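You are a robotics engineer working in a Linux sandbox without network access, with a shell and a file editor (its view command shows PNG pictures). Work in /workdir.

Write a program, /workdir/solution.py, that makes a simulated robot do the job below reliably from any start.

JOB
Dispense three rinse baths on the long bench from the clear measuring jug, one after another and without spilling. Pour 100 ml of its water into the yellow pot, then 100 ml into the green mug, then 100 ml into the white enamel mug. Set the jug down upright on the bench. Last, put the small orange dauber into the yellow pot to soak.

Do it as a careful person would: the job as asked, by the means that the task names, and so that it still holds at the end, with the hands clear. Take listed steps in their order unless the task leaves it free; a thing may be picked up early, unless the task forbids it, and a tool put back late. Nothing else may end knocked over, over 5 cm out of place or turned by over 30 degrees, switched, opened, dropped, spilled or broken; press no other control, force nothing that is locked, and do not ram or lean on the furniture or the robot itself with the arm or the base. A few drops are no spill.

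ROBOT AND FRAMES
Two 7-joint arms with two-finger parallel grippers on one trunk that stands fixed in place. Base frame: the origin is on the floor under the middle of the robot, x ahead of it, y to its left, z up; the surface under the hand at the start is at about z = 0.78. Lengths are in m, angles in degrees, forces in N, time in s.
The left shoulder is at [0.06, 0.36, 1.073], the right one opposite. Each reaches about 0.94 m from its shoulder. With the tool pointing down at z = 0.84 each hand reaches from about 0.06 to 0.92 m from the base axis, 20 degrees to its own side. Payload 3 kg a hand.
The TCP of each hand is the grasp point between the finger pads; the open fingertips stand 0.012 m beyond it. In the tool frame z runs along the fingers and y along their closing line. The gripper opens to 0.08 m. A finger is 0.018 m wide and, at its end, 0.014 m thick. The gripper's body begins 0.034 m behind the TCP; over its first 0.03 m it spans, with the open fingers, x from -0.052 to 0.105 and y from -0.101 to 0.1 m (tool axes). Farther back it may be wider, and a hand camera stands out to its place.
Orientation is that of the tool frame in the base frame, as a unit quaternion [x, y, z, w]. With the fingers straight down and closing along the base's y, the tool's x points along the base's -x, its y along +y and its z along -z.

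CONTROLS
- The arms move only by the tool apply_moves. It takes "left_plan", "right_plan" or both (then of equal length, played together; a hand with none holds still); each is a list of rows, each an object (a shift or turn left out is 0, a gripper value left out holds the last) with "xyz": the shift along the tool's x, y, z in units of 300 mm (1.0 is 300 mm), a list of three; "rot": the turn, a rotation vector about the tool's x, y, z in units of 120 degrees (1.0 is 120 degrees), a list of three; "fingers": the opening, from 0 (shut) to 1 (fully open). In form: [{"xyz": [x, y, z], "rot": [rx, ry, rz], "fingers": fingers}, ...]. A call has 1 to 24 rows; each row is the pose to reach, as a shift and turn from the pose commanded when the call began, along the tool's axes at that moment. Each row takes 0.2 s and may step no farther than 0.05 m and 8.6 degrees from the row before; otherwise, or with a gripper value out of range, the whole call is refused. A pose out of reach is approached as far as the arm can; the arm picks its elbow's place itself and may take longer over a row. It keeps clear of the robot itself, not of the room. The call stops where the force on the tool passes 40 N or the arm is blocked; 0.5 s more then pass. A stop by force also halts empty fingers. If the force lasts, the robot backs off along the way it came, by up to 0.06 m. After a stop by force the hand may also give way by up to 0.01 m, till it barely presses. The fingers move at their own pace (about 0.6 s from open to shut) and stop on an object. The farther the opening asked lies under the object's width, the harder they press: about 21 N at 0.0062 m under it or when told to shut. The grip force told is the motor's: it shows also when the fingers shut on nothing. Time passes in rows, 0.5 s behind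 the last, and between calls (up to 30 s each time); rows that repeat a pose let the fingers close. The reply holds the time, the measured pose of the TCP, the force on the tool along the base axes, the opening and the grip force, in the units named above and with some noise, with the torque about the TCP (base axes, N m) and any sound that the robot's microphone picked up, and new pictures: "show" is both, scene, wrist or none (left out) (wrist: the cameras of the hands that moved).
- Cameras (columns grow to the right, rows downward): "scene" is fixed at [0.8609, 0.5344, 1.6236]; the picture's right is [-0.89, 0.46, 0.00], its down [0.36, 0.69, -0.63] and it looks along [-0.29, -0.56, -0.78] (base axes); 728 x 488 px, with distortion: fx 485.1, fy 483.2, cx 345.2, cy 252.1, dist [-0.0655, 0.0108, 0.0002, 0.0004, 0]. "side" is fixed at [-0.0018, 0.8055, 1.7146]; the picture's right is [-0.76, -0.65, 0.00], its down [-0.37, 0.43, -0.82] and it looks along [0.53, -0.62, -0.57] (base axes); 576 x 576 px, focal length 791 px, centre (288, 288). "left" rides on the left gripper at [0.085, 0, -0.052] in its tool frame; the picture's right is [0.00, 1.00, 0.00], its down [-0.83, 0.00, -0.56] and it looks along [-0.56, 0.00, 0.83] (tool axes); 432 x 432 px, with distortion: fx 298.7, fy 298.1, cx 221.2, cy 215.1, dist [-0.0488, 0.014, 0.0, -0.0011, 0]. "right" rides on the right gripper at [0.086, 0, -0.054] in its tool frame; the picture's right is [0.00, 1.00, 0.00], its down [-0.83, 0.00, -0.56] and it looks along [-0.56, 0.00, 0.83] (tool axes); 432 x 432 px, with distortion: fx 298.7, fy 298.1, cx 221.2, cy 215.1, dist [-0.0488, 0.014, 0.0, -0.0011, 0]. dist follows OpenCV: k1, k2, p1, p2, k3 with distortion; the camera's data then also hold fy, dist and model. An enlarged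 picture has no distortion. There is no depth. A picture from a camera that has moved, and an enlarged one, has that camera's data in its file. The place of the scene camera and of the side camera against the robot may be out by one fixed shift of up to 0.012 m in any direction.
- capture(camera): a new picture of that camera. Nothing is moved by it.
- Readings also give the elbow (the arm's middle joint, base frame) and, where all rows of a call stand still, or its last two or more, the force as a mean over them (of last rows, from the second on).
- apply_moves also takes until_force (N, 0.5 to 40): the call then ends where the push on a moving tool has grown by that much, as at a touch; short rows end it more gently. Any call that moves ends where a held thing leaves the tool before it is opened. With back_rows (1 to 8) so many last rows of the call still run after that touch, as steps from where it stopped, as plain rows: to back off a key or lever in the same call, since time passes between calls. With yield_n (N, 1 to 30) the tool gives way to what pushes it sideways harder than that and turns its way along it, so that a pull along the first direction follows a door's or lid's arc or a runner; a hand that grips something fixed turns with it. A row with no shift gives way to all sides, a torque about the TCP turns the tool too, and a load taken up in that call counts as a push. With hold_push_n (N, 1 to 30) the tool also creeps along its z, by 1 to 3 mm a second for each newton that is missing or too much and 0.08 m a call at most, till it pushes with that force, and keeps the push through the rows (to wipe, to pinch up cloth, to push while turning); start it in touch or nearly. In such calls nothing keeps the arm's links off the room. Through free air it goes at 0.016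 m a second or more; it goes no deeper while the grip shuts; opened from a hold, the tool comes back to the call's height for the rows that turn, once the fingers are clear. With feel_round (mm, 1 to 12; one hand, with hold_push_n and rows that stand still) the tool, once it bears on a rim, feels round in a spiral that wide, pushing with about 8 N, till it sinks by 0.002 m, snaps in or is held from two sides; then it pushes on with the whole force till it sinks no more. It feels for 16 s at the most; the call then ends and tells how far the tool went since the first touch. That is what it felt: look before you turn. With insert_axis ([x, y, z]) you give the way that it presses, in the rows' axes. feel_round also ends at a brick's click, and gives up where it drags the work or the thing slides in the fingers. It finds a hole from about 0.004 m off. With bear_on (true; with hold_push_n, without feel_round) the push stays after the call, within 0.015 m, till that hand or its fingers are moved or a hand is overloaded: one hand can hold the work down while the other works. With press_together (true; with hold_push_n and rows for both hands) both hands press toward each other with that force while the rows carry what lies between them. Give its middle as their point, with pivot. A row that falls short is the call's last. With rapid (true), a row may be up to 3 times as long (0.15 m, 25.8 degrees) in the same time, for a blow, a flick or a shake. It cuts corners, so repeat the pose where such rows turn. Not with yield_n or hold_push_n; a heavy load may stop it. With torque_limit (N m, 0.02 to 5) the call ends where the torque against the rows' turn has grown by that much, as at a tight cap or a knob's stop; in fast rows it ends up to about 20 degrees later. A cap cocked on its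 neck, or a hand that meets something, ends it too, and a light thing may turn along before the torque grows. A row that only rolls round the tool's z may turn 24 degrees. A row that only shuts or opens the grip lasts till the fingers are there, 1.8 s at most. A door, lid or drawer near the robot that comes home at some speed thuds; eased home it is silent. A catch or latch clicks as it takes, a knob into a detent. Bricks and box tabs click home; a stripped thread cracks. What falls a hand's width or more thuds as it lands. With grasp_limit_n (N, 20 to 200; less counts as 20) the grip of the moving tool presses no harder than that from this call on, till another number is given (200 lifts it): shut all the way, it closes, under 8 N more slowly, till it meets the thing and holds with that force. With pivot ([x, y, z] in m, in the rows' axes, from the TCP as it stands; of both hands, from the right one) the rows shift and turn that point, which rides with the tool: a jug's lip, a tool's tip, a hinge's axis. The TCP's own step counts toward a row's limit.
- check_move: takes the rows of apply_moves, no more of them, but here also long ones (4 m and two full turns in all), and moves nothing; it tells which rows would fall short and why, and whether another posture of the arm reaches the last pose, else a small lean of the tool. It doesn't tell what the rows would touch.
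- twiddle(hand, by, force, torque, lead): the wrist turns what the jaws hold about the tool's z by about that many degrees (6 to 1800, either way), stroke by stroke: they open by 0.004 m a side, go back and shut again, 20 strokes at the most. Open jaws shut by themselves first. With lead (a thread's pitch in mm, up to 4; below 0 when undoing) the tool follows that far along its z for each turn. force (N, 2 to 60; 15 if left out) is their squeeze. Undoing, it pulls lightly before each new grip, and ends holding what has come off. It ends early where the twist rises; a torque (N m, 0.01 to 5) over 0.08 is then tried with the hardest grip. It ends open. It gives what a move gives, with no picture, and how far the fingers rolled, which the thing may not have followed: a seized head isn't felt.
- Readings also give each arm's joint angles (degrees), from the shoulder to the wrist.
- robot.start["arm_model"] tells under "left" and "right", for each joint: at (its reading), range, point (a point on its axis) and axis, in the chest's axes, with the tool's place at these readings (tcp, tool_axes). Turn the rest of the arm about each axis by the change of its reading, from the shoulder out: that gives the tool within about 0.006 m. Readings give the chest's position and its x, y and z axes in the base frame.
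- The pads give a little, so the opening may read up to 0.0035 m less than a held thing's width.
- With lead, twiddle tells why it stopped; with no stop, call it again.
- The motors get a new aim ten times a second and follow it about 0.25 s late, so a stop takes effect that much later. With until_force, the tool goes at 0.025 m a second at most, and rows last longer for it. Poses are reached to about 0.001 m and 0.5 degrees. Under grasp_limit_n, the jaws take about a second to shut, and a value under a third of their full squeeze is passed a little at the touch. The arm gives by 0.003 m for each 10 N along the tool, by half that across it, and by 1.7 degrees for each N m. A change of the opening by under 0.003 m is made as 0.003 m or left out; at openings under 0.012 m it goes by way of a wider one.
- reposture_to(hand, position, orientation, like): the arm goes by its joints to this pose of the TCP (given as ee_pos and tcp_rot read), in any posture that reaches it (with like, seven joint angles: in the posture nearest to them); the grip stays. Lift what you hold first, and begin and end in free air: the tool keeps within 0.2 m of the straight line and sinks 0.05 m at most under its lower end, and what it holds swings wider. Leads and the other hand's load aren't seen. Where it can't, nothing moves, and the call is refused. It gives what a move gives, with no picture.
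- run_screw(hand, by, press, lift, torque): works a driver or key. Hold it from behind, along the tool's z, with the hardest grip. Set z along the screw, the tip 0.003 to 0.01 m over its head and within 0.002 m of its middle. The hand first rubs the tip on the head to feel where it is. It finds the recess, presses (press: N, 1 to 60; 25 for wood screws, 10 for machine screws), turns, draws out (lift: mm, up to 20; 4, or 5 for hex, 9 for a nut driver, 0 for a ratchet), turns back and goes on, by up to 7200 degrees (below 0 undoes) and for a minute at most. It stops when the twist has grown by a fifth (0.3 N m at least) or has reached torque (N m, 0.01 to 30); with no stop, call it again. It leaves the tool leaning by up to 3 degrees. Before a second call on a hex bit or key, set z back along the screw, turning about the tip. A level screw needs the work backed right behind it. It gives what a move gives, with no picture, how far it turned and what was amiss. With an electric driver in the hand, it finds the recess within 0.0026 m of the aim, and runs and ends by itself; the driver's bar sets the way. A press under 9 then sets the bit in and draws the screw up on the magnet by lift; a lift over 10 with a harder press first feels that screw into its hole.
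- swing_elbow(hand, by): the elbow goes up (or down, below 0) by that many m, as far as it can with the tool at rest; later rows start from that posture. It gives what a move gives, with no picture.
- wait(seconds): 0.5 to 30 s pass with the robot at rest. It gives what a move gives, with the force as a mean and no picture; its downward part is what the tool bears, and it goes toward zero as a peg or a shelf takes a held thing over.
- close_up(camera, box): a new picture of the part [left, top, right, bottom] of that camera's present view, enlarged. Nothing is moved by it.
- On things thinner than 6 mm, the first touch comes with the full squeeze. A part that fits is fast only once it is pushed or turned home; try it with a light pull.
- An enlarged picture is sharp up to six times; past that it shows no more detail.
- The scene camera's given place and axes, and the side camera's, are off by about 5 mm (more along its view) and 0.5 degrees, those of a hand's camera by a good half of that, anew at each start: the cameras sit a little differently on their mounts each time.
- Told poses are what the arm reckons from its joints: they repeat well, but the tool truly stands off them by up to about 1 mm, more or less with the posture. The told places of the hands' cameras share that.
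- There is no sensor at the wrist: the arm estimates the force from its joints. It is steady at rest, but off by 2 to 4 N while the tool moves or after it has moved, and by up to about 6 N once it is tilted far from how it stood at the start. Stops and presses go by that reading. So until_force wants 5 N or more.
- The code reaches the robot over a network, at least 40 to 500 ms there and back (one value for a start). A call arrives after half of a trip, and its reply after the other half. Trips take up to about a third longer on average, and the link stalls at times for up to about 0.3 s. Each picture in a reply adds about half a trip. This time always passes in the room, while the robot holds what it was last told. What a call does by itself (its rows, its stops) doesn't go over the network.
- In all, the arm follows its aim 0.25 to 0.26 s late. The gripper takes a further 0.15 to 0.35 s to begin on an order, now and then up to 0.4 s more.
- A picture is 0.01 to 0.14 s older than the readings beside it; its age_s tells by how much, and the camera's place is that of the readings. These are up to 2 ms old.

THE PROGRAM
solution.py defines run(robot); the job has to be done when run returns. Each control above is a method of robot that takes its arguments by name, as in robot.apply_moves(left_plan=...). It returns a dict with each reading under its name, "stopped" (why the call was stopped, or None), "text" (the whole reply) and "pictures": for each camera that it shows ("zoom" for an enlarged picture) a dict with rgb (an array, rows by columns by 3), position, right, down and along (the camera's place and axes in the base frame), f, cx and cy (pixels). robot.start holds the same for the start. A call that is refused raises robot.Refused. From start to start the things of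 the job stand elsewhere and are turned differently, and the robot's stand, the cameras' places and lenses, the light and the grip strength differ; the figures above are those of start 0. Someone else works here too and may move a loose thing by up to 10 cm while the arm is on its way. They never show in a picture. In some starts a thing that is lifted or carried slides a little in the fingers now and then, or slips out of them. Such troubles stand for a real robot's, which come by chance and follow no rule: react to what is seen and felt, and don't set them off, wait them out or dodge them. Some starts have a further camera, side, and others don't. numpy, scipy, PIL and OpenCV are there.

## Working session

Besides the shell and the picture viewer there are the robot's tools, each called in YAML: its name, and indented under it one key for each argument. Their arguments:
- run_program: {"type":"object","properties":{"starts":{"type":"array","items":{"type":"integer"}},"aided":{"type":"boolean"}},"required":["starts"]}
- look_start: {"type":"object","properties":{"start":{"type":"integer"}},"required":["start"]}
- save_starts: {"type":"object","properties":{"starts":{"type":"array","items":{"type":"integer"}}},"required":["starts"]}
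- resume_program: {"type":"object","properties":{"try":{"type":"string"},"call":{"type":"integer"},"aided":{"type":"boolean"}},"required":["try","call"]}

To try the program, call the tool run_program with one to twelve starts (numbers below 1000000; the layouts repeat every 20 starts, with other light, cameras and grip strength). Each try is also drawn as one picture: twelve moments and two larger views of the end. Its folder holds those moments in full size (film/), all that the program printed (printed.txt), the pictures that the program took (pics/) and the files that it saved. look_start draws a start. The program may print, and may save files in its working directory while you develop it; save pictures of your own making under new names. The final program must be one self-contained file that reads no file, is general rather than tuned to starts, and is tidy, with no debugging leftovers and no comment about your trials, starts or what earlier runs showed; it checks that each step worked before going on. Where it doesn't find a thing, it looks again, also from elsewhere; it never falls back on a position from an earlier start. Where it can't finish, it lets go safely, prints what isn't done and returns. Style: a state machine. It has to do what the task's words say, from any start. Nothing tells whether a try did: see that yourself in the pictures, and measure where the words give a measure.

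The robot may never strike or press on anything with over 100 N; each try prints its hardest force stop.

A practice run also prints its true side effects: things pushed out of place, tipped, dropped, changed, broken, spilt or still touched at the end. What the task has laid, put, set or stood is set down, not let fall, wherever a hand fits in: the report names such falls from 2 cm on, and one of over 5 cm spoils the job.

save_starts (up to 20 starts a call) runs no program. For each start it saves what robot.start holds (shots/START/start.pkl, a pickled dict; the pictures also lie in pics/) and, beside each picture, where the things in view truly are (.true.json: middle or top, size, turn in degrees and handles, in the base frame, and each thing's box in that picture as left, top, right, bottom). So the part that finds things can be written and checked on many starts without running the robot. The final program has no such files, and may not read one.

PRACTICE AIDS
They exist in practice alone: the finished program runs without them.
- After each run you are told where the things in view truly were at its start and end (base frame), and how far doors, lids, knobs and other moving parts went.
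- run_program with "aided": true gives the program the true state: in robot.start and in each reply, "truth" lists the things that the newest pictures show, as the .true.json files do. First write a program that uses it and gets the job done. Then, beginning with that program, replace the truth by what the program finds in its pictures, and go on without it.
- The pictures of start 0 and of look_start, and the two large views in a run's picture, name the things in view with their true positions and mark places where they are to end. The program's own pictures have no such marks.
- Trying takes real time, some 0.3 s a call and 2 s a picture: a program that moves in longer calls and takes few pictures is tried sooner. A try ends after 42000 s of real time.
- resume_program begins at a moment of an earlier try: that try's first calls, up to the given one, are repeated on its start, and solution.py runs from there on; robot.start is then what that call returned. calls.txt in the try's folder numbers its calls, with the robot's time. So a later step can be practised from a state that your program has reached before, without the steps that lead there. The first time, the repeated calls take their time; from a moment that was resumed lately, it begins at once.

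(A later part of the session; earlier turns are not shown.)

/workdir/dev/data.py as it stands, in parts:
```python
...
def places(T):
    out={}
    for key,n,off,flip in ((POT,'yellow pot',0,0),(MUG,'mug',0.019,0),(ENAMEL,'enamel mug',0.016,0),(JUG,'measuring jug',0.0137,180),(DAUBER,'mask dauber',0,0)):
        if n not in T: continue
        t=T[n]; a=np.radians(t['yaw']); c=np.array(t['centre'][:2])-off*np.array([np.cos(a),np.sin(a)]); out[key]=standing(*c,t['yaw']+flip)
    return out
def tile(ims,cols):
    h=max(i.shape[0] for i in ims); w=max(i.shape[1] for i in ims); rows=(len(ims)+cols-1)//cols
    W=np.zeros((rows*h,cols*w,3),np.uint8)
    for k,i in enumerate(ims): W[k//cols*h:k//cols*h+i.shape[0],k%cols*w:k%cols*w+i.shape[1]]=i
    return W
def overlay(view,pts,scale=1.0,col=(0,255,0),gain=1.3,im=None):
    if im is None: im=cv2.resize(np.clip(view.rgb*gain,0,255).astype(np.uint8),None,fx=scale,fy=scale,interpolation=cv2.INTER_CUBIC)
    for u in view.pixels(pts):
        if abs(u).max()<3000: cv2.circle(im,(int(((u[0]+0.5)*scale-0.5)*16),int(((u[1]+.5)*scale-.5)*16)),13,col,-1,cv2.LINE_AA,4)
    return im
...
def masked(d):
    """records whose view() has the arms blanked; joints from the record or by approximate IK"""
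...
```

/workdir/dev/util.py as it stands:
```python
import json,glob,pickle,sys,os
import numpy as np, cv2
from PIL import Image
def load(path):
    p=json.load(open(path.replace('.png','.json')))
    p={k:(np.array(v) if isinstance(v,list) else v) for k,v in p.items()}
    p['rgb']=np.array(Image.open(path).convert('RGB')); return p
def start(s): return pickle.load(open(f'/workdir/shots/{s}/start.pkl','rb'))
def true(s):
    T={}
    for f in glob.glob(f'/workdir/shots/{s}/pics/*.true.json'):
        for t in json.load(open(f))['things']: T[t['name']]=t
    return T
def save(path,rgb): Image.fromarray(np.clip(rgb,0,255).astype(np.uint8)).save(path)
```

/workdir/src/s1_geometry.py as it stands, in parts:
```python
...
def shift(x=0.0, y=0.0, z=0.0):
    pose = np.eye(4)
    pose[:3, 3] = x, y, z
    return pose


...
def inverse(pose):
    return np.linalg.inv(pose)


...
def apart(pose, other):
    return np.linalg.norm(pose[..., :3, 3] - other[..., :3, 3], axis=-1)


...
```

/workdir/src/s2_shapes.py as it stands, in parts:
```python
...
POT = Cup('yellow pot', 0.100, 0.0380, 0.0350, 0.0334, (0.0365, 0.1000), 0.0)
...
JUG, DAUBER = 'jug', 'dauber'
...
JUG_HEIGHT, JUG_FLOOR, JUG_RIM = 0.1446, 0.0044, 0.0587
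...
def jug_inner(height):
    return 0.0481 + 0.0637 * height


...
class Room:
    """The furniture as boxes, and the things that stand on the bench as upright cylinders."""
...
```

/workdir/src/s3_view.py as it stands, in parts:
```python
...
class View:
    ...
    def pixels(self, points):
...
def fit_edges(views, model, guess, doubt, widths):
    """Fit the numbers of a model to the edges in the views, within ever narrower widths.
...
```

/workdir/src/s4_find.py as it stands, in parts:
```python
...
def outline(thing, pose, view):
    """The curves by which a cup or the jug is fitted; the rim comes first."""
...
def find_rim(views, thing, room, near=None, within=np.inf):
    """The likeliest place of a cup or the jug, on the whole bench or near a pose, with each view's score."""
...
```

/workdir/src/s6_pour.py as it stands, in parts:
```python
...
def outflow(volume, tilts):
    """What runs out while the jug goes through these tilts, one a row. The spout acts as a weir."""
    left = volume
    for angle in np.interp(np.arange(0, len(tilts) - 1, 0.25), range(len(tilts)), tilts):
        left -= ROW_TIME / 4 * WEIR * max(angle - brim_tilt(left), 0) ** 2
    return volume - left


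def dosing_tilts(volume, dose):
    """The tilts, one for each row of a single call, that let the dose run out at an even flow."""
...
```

```bash
cd /workdir; ls runs | grep 023; for s in 60 62; do echo "## $s"; grep -vE " look | == (gauge|recover|pour)|SLID mask|TRUTH-MOVED mask" runs/023_start$s/log.txt | sed 's/measuring jug/jug/; s/apply_moves real [0-9]* robot [0-9.]* stopped in row/stop/' | cut -c1-165; done
```

```text
023_start60
023_start61
023_start62
023_start63
023_start64
023_start65
023_start66
023_start67
023_start68
023_start69
023_start70
023_start71
## 60
[0 0s] == survey
[18 40s] == take_jug
[31 69s] stop 11 (left hand): the held thing left the tool; the commanded pose is now the 
[31 69s] !! Stopped stopped in row 11 (left hand): the held thing left the tool; the commanded pose is now the measured one
[37 81s] == survey
[59 122s] == take_jug
[74 150s]   fit None slide -1 true slide 1
[79 156s]   fit 421.3 ml slide 0 true slide 1
[85 171s]   fit 420.2 ml slide 0 true slide 1
[85 171s] gauge 420.7 dose -420.7 d [-0.4 -1.  -0. ] [0.28 0.19 1.09] tilt 0.3 true 1 side 155 leads [0.15]
[94 187s]   fit None slide 0 true slide 2
[95 194s] SLID jug [  5.8 -38.7  44.8] -> [  1.4 -38.8  51. ] tilt 41 z [0.821, 1.054] o 0.0044
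[101 209s] SLID jug [  1.4 -38.8  51. ] -> [  0.6 -37.7  55.4] tilt 6 z [0.892, 1.051] o 0.0038
[105 222s] SLID jug [  0.6 -37.7  55.4] -> [  1.7 -40.6  57.7] tilt 5 z [0.889, 1.049] o 0.003
[108 224s]   fit None False true slide 13
[113 230s]   fit 362.3 ml slide 11 true slide 13
[119 245s]   fit 361.6 ml slide 13 true slide 14
[119 245s] gauge 361.9 dose 58.8 d [ -2.5  -7.2 -13.5] [ 4.7  -1.94  9.35] tilt 5.0 true 5 side 147 leads [ 0.15 -2.1 ]
[119 245s] == set_down
[128 268s] stop 14 (left hand): the force on the tool changed by as much as was asked; the  
[134 275s] == take_jug
[150 309s]   fit None False true slide 2
[152 315s] SLID jug [  6.  -39.   46.3] -> [  5.6 -38.8  51.4] tilt 1 z [0.902, 1.049] o 0.0046
[155 317s]   fit 368.0 ml slide 9 true slide 7
[155 317s] gauge 368.0 dose -6.1 d [ 0.3  1.  -8.9] [ 0.39  0.58 -0.99] tilt 0.9 true 1 side 157 leads [ 0.15 -2.1 ]
[157 324s] SLID jug [  5.6 -38.8  51.4] -> [  5.2 -39.4  55.7] tilt 0 z [0.908, 1.054] o 0.0044
[162 325s]   fit None slide 14 true slide 12
[162 325s] == set_down
[164 333s] SLID jug [  5.2 -39.4  55.7] -> [  7.2 -39.4  60.6] tilt 1 z [0.909, 1.055] o 0.0029
[170 344s] stop 12 (right hand): the force on the tool changed by as much as was asked; the 
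[176 351s] == take_jug
[187 380s] TRUTH-MOVED jug [0.531, -0.15, 0.852] -169.0 -> [0.528, -0.15, 0.852] -171.0 tilt 0 tcp dist [[0.73, 0.73], [0.06, 0.06]]
[191 385s]   fit None False true slide 2
[199 407s]   fit 364.6 ml slide 2 true slide 2
[199 407s] gauge 364.6 dose 3.5 d [-3.  -8.4 -2.1] [0.6  0.07 9.2 ] tilt 0.5 true 0 side 147 leads [ 0.15 -2.1 ]
[199 407s] == set_down
[210 438s] stop 14 (right hand): the force on the tool changed by as much as was asked; the 
[216 445s] == take_jug
[230 470s]   fit None False true slide -0
[238 493s]   fit 365.3 ml slide 2 true slide 0
[238 493s] gauge 365.3 dose -0.8 d [-0.2 -0.4 -2. ] [0.58 0.52 0.53] tilt 0.6 true 1 side 155 leads [ 0.15 -2.1 ]
[240 498s] SLID jug [-6.  38.9 43.8] -> [-5.7 38.8 48.8] tilt 1 z [0.905, 1.051] o 0.0042
[246 502s]   fit None slide 10 true slide 7
[253 522s] SLID jug [-5.7 38.8 48.8] -> [-5.1 40.2 52.1] tilt 1 z [0.911, 1.059] o 0.0029
[259 532s]   fit 322.7 ml slide 11 true slide 8
[259 532s] gauge 322.7 dose 42.6 d [ -3.   -8.3 -11.3] [ 1.13 -0.29  9.33] tilt 1.2 true 1 side 147 leads [ 0.15 -2.1  -0.88]
[259 532s] == set_down
[276 570s] == take_jug
[293 609s]   fit None slide 6 true slide 7
[298 616s]   fit 319.8 ml slide 6 true slide 7
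[298 616s] gauge 319.8 dose 2.9 d [-1.6 -4.1 -5.5] [0.22 0.13 4.49] tilt 0.2 true 0 side 152 leads [ 0.15 -2.1  -0.88]
[305 624s]   fit None slide 7 true slide 7
[310 634s] SLID jug [-5.9 40.  50.9] -> [-1.9 40.8 51.9] tilt 54 z [0.805, 1.038] o 0.004
[317 651s]   fit 243.9 ml slide 5 true slide 9
[322 658s]   fit 243.9 ml slide 6 true slide 8
[322 658s] gauge 243.9 dose 75.9 d [-2.6 -6.8 -6.3] [ 4.82 -0.85  8.23] tilt 4.5 true 5 side 148 leads [ 0.15 -2.1  -0.88 -2.43]
[322 658s] == set_down
[330 674s] stop 13 (left hand): the force on the tool changed by as much as was asked; the  
[336 680s] == take_jug
[350 706s]   fit None slide 0 true slide 1
[355 713s]   fit 243.5 ml slide -0 true slide 1
[355 713s] gauge 243.5 dose 0.4 d [-0.7 -1.8  0.3] [ 0.46 -0.01  1.99] tilt 0.2 true 0 side 154 leads [ 0.15 -2.1  -0.88 -2.43]
[362 720s]   fit None slide 2 true slide 3
[374 746s]   fit 197.0 ml slide 2 true slide 3
[379 753s]   fit 197.5 ml slide 2 true slide 4
[379 753s] gauge 197.2 dose 46.3 d [-1.2 -2.9 -1.9] [0.21 0.08 3.25] tilt 0.5 true 0 side 153 leads [ 0.15 -2.1  -0.88 -2.43  0.48]
[386 761s]   fit None slide 3 true slide 3
[393 780s] SLID jug [-6.7 39.4 45. ] -> [-6.1 39.7 48.7] tilt 1 z [0.906, 1.054] o 0.004
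[399 790s]   fit 79.6 ml slide 3 true slide 5
[399 790s] gauge 79.6 dose 117.6 d [-2.3 -6.2 -3.1] [-0.15  0.36  6.72] tilt 0.7 true 1 side 149 leads [ 0.15 -2.1  -0.88 -2.43  0.48  0.35]
[399 790s] == set_down
[407 807s] stop 13 (left hand): the force on the tool changed by as much as was asked; the  
[428 827s] == take_dauber
[442 859s] == soak
[456 881s] == check
[464 891s] END real 14275
## 62
[0 0s] == survey
[18 40s] == take_jug
[18 40s] == fetch_jug
[33 66s]   fit None slide 27 true slide 26
[36 74s] stop 13 (right hand): the force on the tool changed by as much as was asked; the 
[37 76s] SLID jug [ 11.3 -60.2  72.9] -> [ 11.6 -60.1  76.4] tilt 0 z [0.78, 0.925] o 0.0328
[39 79s] !! Stopped the jug slid in the fingers
[44 88s] == survey
[66 127s] == take_jug
[66 127s] == fetch_jug
[81 150s]   fit None slide 2 true slide 0
[81 150s] == set_down
[91 175s] stop 14 (right hand): the force on the tool changed by as much as was asked; the 
[97 181s] == take_jug
[111 208s]   fit None slide 1 true slide -1
[116 216s]   fit 387.6 ml slide -0 true slide -1
[121 222s]   fit 388.3 ml slide -1 true slide -1
[121 222s] gauge 387.9 dose -387.9 d [-0.2 -0.5  0.6] [ 0.04 -0.12  0.59] tilt 0.7 true 1 side 155 leads [0.15]
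[128 230s]   fit None slide -0 true slide -1
[141 259s]   fit 272.4 ml slide -0 true slide -1
[141 259s] gauge 272.4 dose 115.5 d [0.1 0.3 0.1] [-0.25  0.58 -0.36] tilt 0.5 true 1 side 156 leads [0.15 0.97]
[148 266s]   fit None slide -1 true slide -1
[160 292s]   fit 172.1 ml slide -0 true slide -1
[160 292s] gauge 172.1 dose 100.3 d [0.1 0.2 0.3] [-0.27  0.78 -0.29] tilt 0.7 true 1 side 156 leads [0.15 0.97 0.59]
[167 298s]   fit None slide -1 true slide -1
[179 324s]   fit 78.8 ml slide -1 true slide -1
[179 324s] gauge 78.8 dose 93.3 d [0.2 0.4 0.6] [-0.15  0.72 -0.51] tilt 0.9 true 1 side 156 leads [ 0.15  0.97  0.59 -0.08]
[179 324s] == set_down
[187 341s] stop 14 (right hand): the force on the tool changed by as much as was asked; the 
[208 361s] == take_dauber
[220 383s] stop 13 (right hand): the held thing left the tool; the commanded pose is now th 
[220 383s] !! Stopped stopped in row 13 (right hand): the held thing left the tool; the commanded pose is now the measured one
[225 392s] == survey
[261 443s] !! Failure cannot find the yellow pot
[261 443s] == give_up
[265 445s] END real 13562
```

```bash
cd /workdir; for s in 61 64 66 67 68 69 70; do echo "## $s: $(ls runs/023_start$s | tr '\n' ' ') $(ls runs/023_start$s/pics 2>/dev/null| wc -l)"; tail -n 2 runs/023_start$s/log.txt 2>/dev/null| cut -c1-150; done; for s in 63 65 71; do echo "## $s"; grep -E "gauge [0-9]|END|TRUTH-MOVED [yem][enu]" runs/023_start$s/log.txt | grep -v "MOVED mask"| cut -c1-165; done; ls -la --time-style=full-iso runs/023_start6[0-4] | grep -E "runs|log.txt|calls"
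```

```text
## 61: log.txt pics printed.txt solution.py trace.txt  48
[49 87s]   fit None slide 1 true slide 1
[53 94s] look l z 0.985 o 0.0045 yel:1 gre?:0 ena?:0 dau?:2
## 64: log.txt pics printed.txt solution.py trace.txt  84
[103 200s]   fit None slide 2 true slide 4
[107 207s] look l z 0.973 o 0.0041 yel:3 gre:2 ena:1 dau:1
## 66: log.txt pics printed.txt solution.py trace.txt  48
[50 85s]   fit None slide 4 true slide 4
[54 91s] look l z 0.987 o 0.0046 yel:3 gre:1 ena:1 dau:2
## 67: log.txt pics printed.txt solution.py trace.txt  48
[53 93s] look r z 0.986 o 0.0046 yel:4 gre:1 ena:1 dau?:1
[54 96s] SLID measuring jug [  5.9 -38.6  43.5] -> [  3.8 -39.7  47.4] tilt 50 z [0.807, 1.04] o 0.0046
## 68: log.txt pics printed.txt solution.py trace.txt  48
[50 85s]   fit None slide -0 true slide 2
[54 91s] look l z 0.997 o 0.0044 yel:1 gre?:0 ena?:2 dau:3
## 69: log.txt pics printed.txt solution.py trace.txt  116
[143 243s]   fit None slide 6 true slide 6
[147 249s] look r z 0.987 o 0.0028 yel:2 gre:2 ena:1 dau:2
## 70: log.txt pics printed.txt solution.py trace.txt  104
[130 278s] SLID measuring jug [  6.  -39.5  44.5] -> [  4.8 -39.4  48.8] tilt 47 z [0.81, 1.042] o 0.0043
[133 280s] look r z 0.984 o 0.0043 yel?:1 gre:2 ena:2 dau?:2
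## 63
[43 89s] gauge 388.3 dose -388.3 d [-0.3  0.7 -0.8] [-0.49  0.37 -0.77] tilt 0.6 true 0 side -155 leads [0.15]
[62 123s] gauge 282.3 dose 106.0 d [-0.6  1.4 -0.1] [-0.27  0.28 -1.61] tilt 0.3 true 0 side -154 leads [0.15 0.47]
[81 155s] gauge 184.6 dose 97.7 d [-0.7  1.6  0. ] [-0.46  0.29 -1.82] tilt 0.3 true 1 side -154 leads [0.15 0.47 0.14]
[100 191s] gauge 85.8 dose 98.7 d [-0.7  1.6  0.1] [-0.47  0.11 -1.81] tilt 0.1 true 0 side -154 leads [0.15 0.47 0.14 0.14]
[163 287s] END real 15793
## 65
[45 95s] gauge 441.6 dose -441.6 d [0.4 0.9 0. ] [ 0.25  0.82 -0.97] tilt 0.9 true 1 side 157 leads [0.15]
[66 132s] gauge 360.8 dose 80.8 d [ 0.1  0.1 -0.5] [ 0.23  0.06 -0.16] tilt 1.1 true 1 side 156 leads [ 0.15 -0.86]
[87 168s] gauge 353.7 dose 7.0 d [  1.    2.4 -11.9] [ 2.24 -0.55 -2.07] tilt 2.1 true 2 side 158 leads [ 0.15 -0.86 -1.5 ]
[120 222s] gauge 354.6 dose -0.8 d [ 0.2  0.5 -0.6] [-0.1   0.17 -0.61] tilt 0.3 true 1 side 157 leads [ 0.15 -0.86 -1.5 ]
[141 260s] gauge 341.4 dose 13.1 d [ 0.3  0.6 -5.2] [-0.03  0.18 -0.69] tilt 0.3 true 0 side 157 leads [ 0.15 -0.86 -1.5  -0.37]
[162 297s] gauge 230.0 dose 111.4 d [  1.1   2.4 -10.1] [ 0.19  0.2  -2.71] tilt 0.2 true 0 side 159 leads [ 0.15 -0.86 -1.5  -0.37  0.21]
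[181 329s] gauge 131.0 dose 99.0 d [  2.    4.2 -12.3] [ 0.68 -0.04 -4.56] tilt 0.2 true 0 side 161 leads [ 0.15 -0.86 -1.5  -0.37  0.21 -0.33]
[245 418s] END real 16888
## 71
[73 146s] gauge 421.4 dose -421.4 d [-0.5 -1.2  0.6] [0.5  0.1  1.36] tilt 0.2 true 0 side 155 leads [0.15]
[93 183s] gauge 314.6 dose 106.8 d [0.2 0.5 0.1] [ 0.63  0.39 -0.53] tilt 0.6 true 1 side 157 leads [0.15 0.5 ]
[112 218s] gauge 217.4 dose 97.2 d [0.5 1.  0.1] [ 0.68  0.31 -1.1 ] tilt 0.2 true 0 side 157 leads [0.15 0.5  0.14]
[131 256s] gauge 118.0 dose 99.5 d [ 0.4  0.9 -0.3] [ 1.02  0.36 -0.99] tilt 0.2 true 1 side 157 leads [0.15 0.5  0.14 0.22]
[194 355s] END real 12756
runs/023_start60:
-rw-r--r--  1 agent agent    9776 1970-01-01 00:00:00.000000000 +0000 calls.txt
-rw-r--r--  1 agent agent    8199 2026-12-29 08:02:22.153535356 +0000 log.txt
runs/023_start61:
-rw-r--r--  1 agent agent   602 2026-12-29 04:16:52.446142960 +0000 log.txt
runs/023_start62:
-rw-r--r--  1 agent agent    5555 1970-01-01 00:00:00.000000000 +0000 calls.txt
-rw-r--r--  1 agent agent    3520 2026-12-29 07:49:36.709909721 +0000 log.txt
runs/023_start63:
-rw-r--r--  1 agent agent    3306 1970-01-01 00:00:00.000000000 +0000 calls.txt
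-rw-r--r--  1 agent agent    2395 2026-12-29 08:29:51.105461304 +0000 log.txt
runs/023_start64:
-rw-r--r--  1 agent agent  1453 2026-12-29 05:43:28.301909620 +0000 log.txt
```

```bash
cd /workdir; for s in 63 71 69 70 64 61; do echo "## $s"; python3 - <<EOF
import glob,os,time
fs=sorted(glob.glob('runs/023_start$s/pics/*.png')); ts=[os.path.getmtime(f) for f in fs]
print(len(fs),time.strftime('%H:%M',time.gmtime(ts[1])),time.strftime('%H:%M',time.gmtime(ts[-1])),[(os.path.basename(f)[:3],round(b-a)) for f,a,b in zip(fs[1:],ts,ts[1:]) if b-a>150])
EOF
done; ls -la --time-style=full-iso runs/023_start{66,67,68,69,70}/log.txt; nproc; free -g; cat runs/023_start61/printed.txt; grep -h END runs/019_start*/log.txt | tr '\n' ' '; grep -h END runs/017_start*/log.txt | tr '\n' ' '
```

```text
## 63
63 00:00 00:00 []
## 71
73 00:00 00:00 []
## 69
58 00:00 00:00 []
## 70
52 00:00 00:00 []
## 64
42 00:00 00:00 []
## 61
24 00:00 00:00 []
-rw-r--r-- 1 agent agent  695 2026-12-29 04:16:22.002144328 +0000 runs/023_start66/log.txt
-rw-r--r-- 1 agent agent  702 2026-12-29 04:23:42.898124528 +0000 runs/023_start67/log.txt
-rw-r--r-- 1 agent agent  601 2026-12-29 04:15:29.714146676 +0000 runs/023_start68/log.txt
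-rw-r--r-- 1 agent agent 2299 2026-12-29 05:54:15.881880538 +0000 runs/023_start69/log.txt
-rw-r--r-- 1 agent agent 2196 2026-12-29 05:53:06.677883646 +0000 runs/023_start70/log.txt
2
               total        used        free      shared  buff/cache   available
Mem:               3           0           3           0           0           3
Swap:              0           0           0
[108 169s] END real 987 [302 552s] END real 5882 [227 385s] END real 7621 [268 456s] END real 8769 [200 328s] END real 4988 [231 373s] END real 7626 [201 387s] END real 8248 [224 402s] END real 6830 [176 295s] END real 4786 [226 444s] END real 8934 [302 531s] END real 6123 [201 392s] END real 8155 [178 307s] END real 5793 [421 708s] END real 7173 [186 288s] END real 5692 [346 652s] END real 6162 [275 461s] END real 6630 [160 311s] END real 6171 [271 449s] END real 9309 [336 657s] END real 5874 
```

```bash
cd /workdir/dev; cat > t_d.py <<'EOF'
from data import *
from s7_eyes import *
np.set_printoptions(suppress=True,linewidth=200,precision=2)
P,_=masked('../runs/023_start62'); S=[r for r in P if r['state']=='survey'][-8:]; ims=[]
for r in S:
    v=r['view'](); room=Room(r['edge']); room.things=dict(r['things']); T=places(r['truth']); print(r['n'],find_rim([v],POT,room,T[POT],0.012)[2],end=' ')
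    c=np.clip(v.pixels(T[POT][None,:3,3]+[0,0,0.07])[0].astype(int),55,377); ims.append(cv2.resize(v.rgb[c[1]-55:c[1]+55,c[0]-55:c[0]+55],(220,220)))
P,_=masked('../runs/023_start60'); big=[]
for r in [r for r in P if r['state']=='take_jug' and r['call']=='close_up'][:4]:
    v=r['view'](False); im=overlay(v,np.vstack([c for c,_ in outline(JUG,r['tool']@inverse(r['grip']),v)]),440/v.size[0],gain=1.5); big.append(im)
    out=fit_edges([v],lambda n,v:outline(JUG,shift(*n)@r['tool']@inverse(r['grip']),v),np.zeros(3),[0.003]*3,[0.003,0.002,0.001,0.0007]); print('\n',r['n'],out[1],round(apart(v.pose,r['tool']),2),end='')
save('m.png',np.vstack([tile(ims,8),tile(big,4)]))
EOF
python3 t_d.py
```

```text
73 [0.] 74 [0.42] 75 [0.43] 76 [0.43] 77 [0.] 78 [0.] 79 [0.] 80 [0.25] 
 18 [[0.56 0.96 0.6  0.18 0.19 0.41 0.   0.  ]] 0.75
 44 [[0.   0.57 0.53 0.43 0.27 0.34 0.   0.  ]] 0.7
 60 [[0.   0.56 0.5  0.52 0.29 0.31 0.   0.  ]] 0.71
 72 [[0.   0.45 0.53 0.52 0.51 0.61 0.   0.  ]] 0.71
```

View /workdir/dev/m.png

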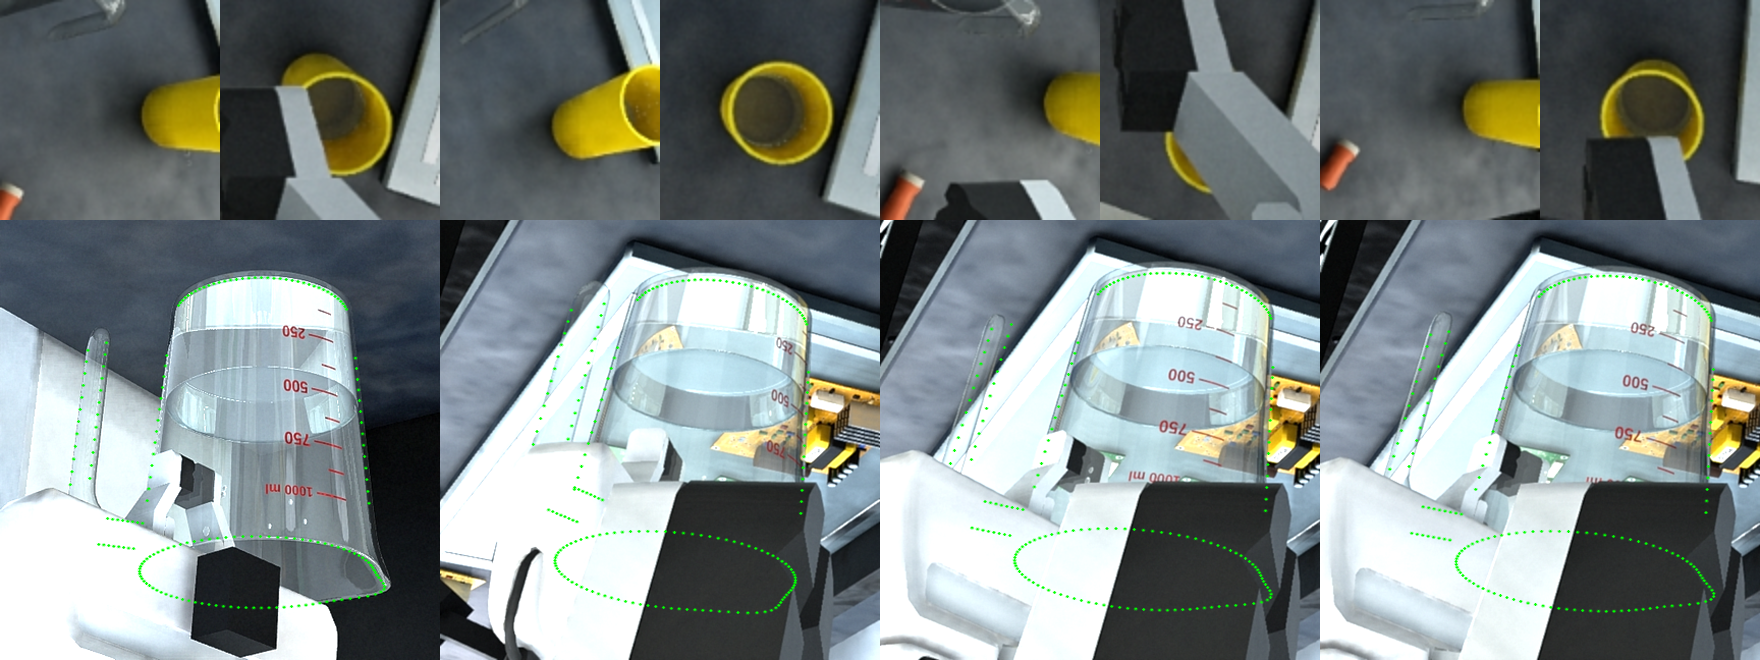

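```bash
cd /workdir/dev; for s in 64 69 70; do echo "## $s"; grep -E "gauge [0-9]" ../runs/023_start$s/log.txt | cut -c1-165; done; cat > t_weir5.py <<'EOF'
from data import *
from scipy.optimize import least_squares,brentq
np.set_printoptions(suppress=True,linewidth=220,precision=2)
G={**pickle.load(open('g_0.pkl','rb')),**pickle.load(open('g_1.pkl','rb'))}
D=[]
def ry(T): return np.degrees(np.arctan2(T[0,2],T[2,2]))
for d,gs in sorted(G.items()):
    R=pickle.load(open(d+'/rec.pkl','rb')); vol={n:(v,g) for n,_,v,g in gs}; seq=[]
    for r in R:
        if 'n' in r:
            if vol.get(r['n'],[0])[0]: seq.append(vol[r['n']])
            if r['state']=='pour' and r['call']=='capture': before=list(seq); mark=len(seq); rr=r
        elif len(seq)>mark and before:
            off=ry(rr['grip']@inverse(before[-1][1])); ch=ry(before[-1][1]@inverse(seq[-1][1])); sl=[1000*(g-rr['fresh'])[2,3] for g in(before[-1][1],seq[-1][1])]
            D.append((int(d.split('start')[-1]),before[-1][0],seq[-1][0],r['pour']+off,off,ch,sl))
D=[x for x in D if not(x[0]==15 and x[1]<230)]
for d in sorted(glob.glob('../runs/023_start*/rec.pkl')):
    R=pickle.load(open(d,'rb'))
    for k,r in enumerate(R):
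        if 'n' in r:
            if r['state']=='pour': rr=r
        else:
            nx=R[k+1]; sl=[1000*(g-rr['fresh'])[2,3] for g in(rr['grip'],nx['grip'])]
            D.append((int(d.split('start')[-1][:2]),r['v0'],r['v1'],r['pour'],0,ry(rr['grip']@inverse(nx['grip'])),sl))
Z=np.linspace(JUG_FLOOR,JUG_HEIGHT,281); RR=jug_inner(Z); T=np.arange(89,5,-0.5); C,S=np.cos(np.radians(T))[:,None],np.sin(np.radians(T))[:,None]
def table(q):
    crest=np.maximum(JUG_HEIGHT*C-(jug_inner(JUG_HEIGHT)+q['out']/1e3)*S,q['root']/1e3*C-jug_inner(q['root']/1e3)*S)+q['h0']/1e3
    wet=np.arccos(np.clip((Z*C-crest)/S/RR,-1,1)); return 1e6*(RR**2*(wet-np.sin(wet)*np.cos(wet))).mean(1)*(JUG_HEIGHT-JUG_FLOOR)
def flow(V,q,v,tilts):
    left=v
    for a in np.interp(np.arange(0,len(tilts)-1,0.25),range(len(tilts)),tilts): left-=0.05*q['k']*25*(max(a-np.interp(left,V,T),0)/5)**q['p']
    return v-left
def show(q):
    V=table(q); last=None
    for s,v0,v1,t,off,ch,sl in D:
        if s!=last: print('\n',s,end=': ')
        last=s; print('%.0f(L%+.1f o%+.1f c%+.1f s%.0f-%.0f)'%(v0-v1,brentq(lambda e:flow(V,q,v0,t+e)-max(v0-v1,0.3),-20,20),off,ch,*sl),end=' ')
if __name__=='__main__': show(dict(h0=0,k=1.22,p=2.0,out=9.9,root=124.))
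EOF
python3 t_weir5.py
```

```text
## 64
[74 147s] gauge 419.4 dose -419.4 d [-0.7  1.7 -0.6] [-0.3   0.17 -1.93] tilt 0.6 true 1 side -154 leads [0.15]
[95 190s] gauge 311.9 dose 107.5 d [ 0.2 -0.5 -0.6] [-0.41  0.36  0.59] tilt 0.2 true 0 side -157 leads [0.15 0.54]
## 69
[74 132s] gauge 385.0 dose -385.0 d [-1.2 -2.9 -5.1] [-0.18  0.59  3.17] tilt 0.7 true 1 side 153 leads [0.15]
[94 166s] gauge 300.4 dose 84.6 d [-1.9 -4.5 -6.8] [1.17 0.41 5.09] tilt 1.3 true 1 side 151 leads [ 0.15 -0.68]
[115 201s] gauge 292.0 dose 8.3 d [-2.  -4.9 -7.5] [ 1.53 -0.12  5.71] tilt 0.8 true 1 side 150 leads [ 0.15 -0.68 -0.96]
[136 237s] gauge 284.7 dose 7.4 d [-2.  -5.  -7.5] [ 1.5  -0.12  5.83] tilt 0.1 true 0 side 150 leads [ 0.15 -0.68 -0.96 -0.28]
## 70
[45 104s] gauge 417.0 dose -417.0 d [-0.8 -1.8 -1.6] [0.14 0.16 1.96] tilt 0.1 true 1 side 154 leads [0.15]
[66 153s] gauge 330.7 dose 86.3 d [-3.  -8.2 -5.3] [0.8  0.58 8.95] tilt 1.0 true 1 side 147 leads [ 0.15 -0.58]
[102 222s] gauge 333.5 dose -2.8 d [ 0.8  1.7 -0.5] [ 0.48  0.52 -1.94] tilt 0.6 true 0 side 158 leads [ 0.15 -0.58]
[122 263s] gauge 317.9 dose 15.6 d [-0.  -0.1 -0.7] [0.37 0.53 0.09] tilt 0.2 true 0 side 156 leads [ 0.15 -0.58 -0.05]

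 15: 69(L-1.0 o-0.1 c-1.4 s3-13) 33(L+0.1 o-0.2 c+0.5 s-0--0) 104(L-0.2 o-0.1 c-0.2 s-0--1) 
 17: 81(L-0.5 o-0.0 c-0.2 s-3-3) 11(L-0.5 o-0.0 c+0.4 s3-8) 4(L-0.4 o-0.0 c-0.5 s8-8) 102(L-0.4 o-0.0 c-0.0 s8-9) 101(L-0.6 o-0.0 c-0.1 s9-9) 
 3: 82(L-0.3 o-0.1 c+0.1 s1-8) 7(L-0.6 o-0.0 c-0.1 s8-8) 3(L-0.7 o-0.1 c-0.5 s8-8) 0(L-1.1 o-0.1 c-0.3 s1-9) 4(L-0.2 o-0.0 c-0.2 s9-9) 94(L-0.7 o-0.0 c+0.0 s9-10) 98(L-0.9 o-0.0 c-1.1 s10-11) 
 42: 88(L-0.1 o-0.0 c-0.1 s1-1) 11(L+0.4 o-0.1 c-0.0 s1-1) 104(L+0.2 o-0.1 c-0.1 s1-1) 101(L+0.1 o-0.2 c+0.1 s1-1) 
 44: 90(L+0.1 o-0.1 c-0.0 s0-1) 3(L-0.1 o-0.1 c-0.1 s1-1) 102(L+0.1 o-0.0 c+0.2 s1-1) 102(L+0.0 o-0.0 c-0.1 s1-1) 
 49: 86(L-0.1 o-0.1 c-0.2 s-1--0) 10(L+0.1 o-0.1 c+0.0 s-0--0) 97(L-0.2 o-0.1 c-0.1 s-0--0) 104(L+0.0 o-0.1 c-0.0 s-0--1) 
 5: 88(L+0.2 o-0.3 c-0.3 s1-0) 4(L-0.4 o-0.0 c+0.1 s0-7) 7(L+0.4 o-0.0 c-0.0 s7-7) 95(L-0.2 o-0.3 c+0.1 s7-11) 104(L-0.0 o-0.1 c-0.0 s11-12) 
 50: 102(L-0.0 o+0.4 c-0.3 s2-7) 100(L+0.4 o-0.1 c-0.0 s7-8) 95(L-0.2 o-0.1 c-1.6 s8-13) 
 52: 86(L+0.1 o-0.2 c+0.2 s-2--2) 6(L-0.3 o-0.1 c-0.0 s-2--2) 7(L+0.4 o-0.1 c+0.1 s-2--2) 98(L+0.0 o-0.1 c-0.4 s-2--2) 105(L+0.2 o-0.1 c+0.4 s-2--2) 
 58: 71(L-0.7 o-0.2 c-0.7 s11-11) 24(L-0.3 o-0.2 c-0.2 s11-15) 88(L-1.4 o-0.1 c-1.2 s2-5) 22(L+0.3 o-0.1 c+0.6 s5-9) 106(L-0.4 o-0.3 c-0.0 s9-10) 
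 6: 94(L-0.1 o-0.0 c+0.1 s4-4) 8(L-0.0 o+0.0 c-0.2 s4-4) 102(L-0.1 o-0.0 c-0.1 s4-4) 101(L-0.2 o-0.1 c+0.3 s4-4) 
 60: 59(L-2.1 o+0.0 c-1.8 s0-13) 43(L-0.9 o+0.0 c-0.7 s10-11) 76(L-2.4 o+0.0 c-1.0 s7-6) 46(L+0.5 o+0.0 c+0.1 s2-2) 118(L+0.4 o+0.0 c+0.3 s3-3) 
 62: 115(L+1.0 o+0.0 c+0.7 s-0--0) 100(L+0.6 o+0.0 c+0.2 s-1--0) 93(L-0.1 o+0.0 c-0.1 s-1--1) 
 63: 106(L+0.5 o+0.0 c-0.1 s1-0) 98(L+0.2 o+0.0 c+0.0 s1--0) 99(L+0.1 o+0.0 c-0.2 s1--0) 
 65: 81(L-0.8 o+0.0 c-0.8 s0-1) 7(L-1.5 o+0.0 c-0.6 s6-12) 13(L-0.4 o+0.0 c+0.0 s1-5) 111(L+0.2 o+0.0 c+0.0 s5-10) 99(L-0.3 o+0.0 c-0.2 s10-12) 
 71: 107(L+0.5 o+0.0 c+0.3 s-1--0) 97(L+0.2 o+0.0 c-0.1 s-1--0) 99(L+0.2 o+0.0 c+0.0 s-0-0) 
```

```bash
cd /workdir/dev; cat > t_weir6.py <<'EOF'
from t_weir5 import *
from s6_pour import dosing_tilts,outflow
q=dict(h0=0,k=1.22,p=2.0,out=9.9,root=124.); V=table(q)
E=[(s,v0,v0-v1,brentq(lambda e:flow(V,q,v0,t+e)-max(v0-v1,0.3),-20,20),ch) for s,v0,v1,t,off,ch,sl in D]
E+=[(64,419,107,0.54,0.2),(69,385,85,-0.68,-0.5),(69,300,8,-0.96,-0.6),(69,292,7,-0.28,0),(70,417,86,-0.58,0),(70,333,16,-0.05,0)]
def run(prior,gain,floor,cw,name=''):
    last=None; big=[]; small=[]; first=[]
    for s,v0,d,L,c in E:
        if s!=last: lead=prior
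        want=100 if d>50 else max(d,10); use=max(lead,floor) if want>50 else lead
        e=outflow(v0,dosing_tilts(v0,want)-use+L)-want; (first if s!=last else big if want>50 else small).append(e); last=s
        lead+=gain*(L-cw*c-lead)
    f=lambda a:np.percentile(a,[0,10,50,90,100]).round(0)
    print(prior,gain,floor,cw,'first',f(first),'later',f(big),'short',(np.array(big)<-7).sum(),len(big),'topup',f(small))
for a in ((0.5,0.5,-9,0),(0.5,0.5,-9,1),(0.5,0.5,0,1),(0.5,0.5,0.1,1),(0.5,0.5,0.2,1),(0.5,0.6,0.1,0.5),(0.5,0.7,0.1,1),(0.5,0.6,0.1,0),(0.5,0.6,0.2,0)): run(*a)
EOF
python3 t_weir6.py
```

```text
0.5 0.5 -9 0 first [-47. -26. -11.   0.   9.] later [-26.  -7.  -2.   1.  14.] short 4 31 topup [-9. -6. -1.  7. 27.]
0.5 0.5 -9 1 first [-47. -26. -11.   0.   9.] later [-40.  -7.  -2.   1.  10.] short 4 31 topup [-15.  -8.  -3.   4.  15.]
0.5 0.5 0 1 first [-47. -26. -11.   0.   9.] later [-40. -12.  -3.   1.   4.] short 5 31 topup [-15.  -8.  -3.   4.  15.]
0.5 0.5 0.1 1 first [-47. -26. -11.   0.   9.] later [-42. -13.  -3.   1.   3.] short 7 31 topup [-15.  -8.  -3.   4.  15.]
0.5 0.5 0.2 1 first [-47. -26. -11.   0.   9.] later [-43. -14.  -4.   0.   3.] short 7 31 topup [-15.  -8.  -3.   4.  15.]
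0.5 0.6 0.1 0.5 first [-47. -26. -11.   0.   9.] later [-42. -13.  -3.   0.   3.] short 7 31 topup [-9. -7. -1.  6. 23.]
0.5 0.7 0.1 1 first [-47. -26. -11.   0.   9.] later [-42. -13.  -3.   1.   3.] short 7 31 topup [-13.  -7.  -2.   6.  19.]
0.5 0.6 0.1 0 first [-47. -26. -11.   0.   9.] later [-42. -13.  -3.   1.   4.] short 8 31 topup [-9. -6. -0.  8. 29.]
0.5 0.6 0.2 0 first [-47. -26. -11.   0.   9.] later [-43. -14.  -4.  -0.   4.] short 8 31 topup [-9. -6. -0.  8. 29.]
```

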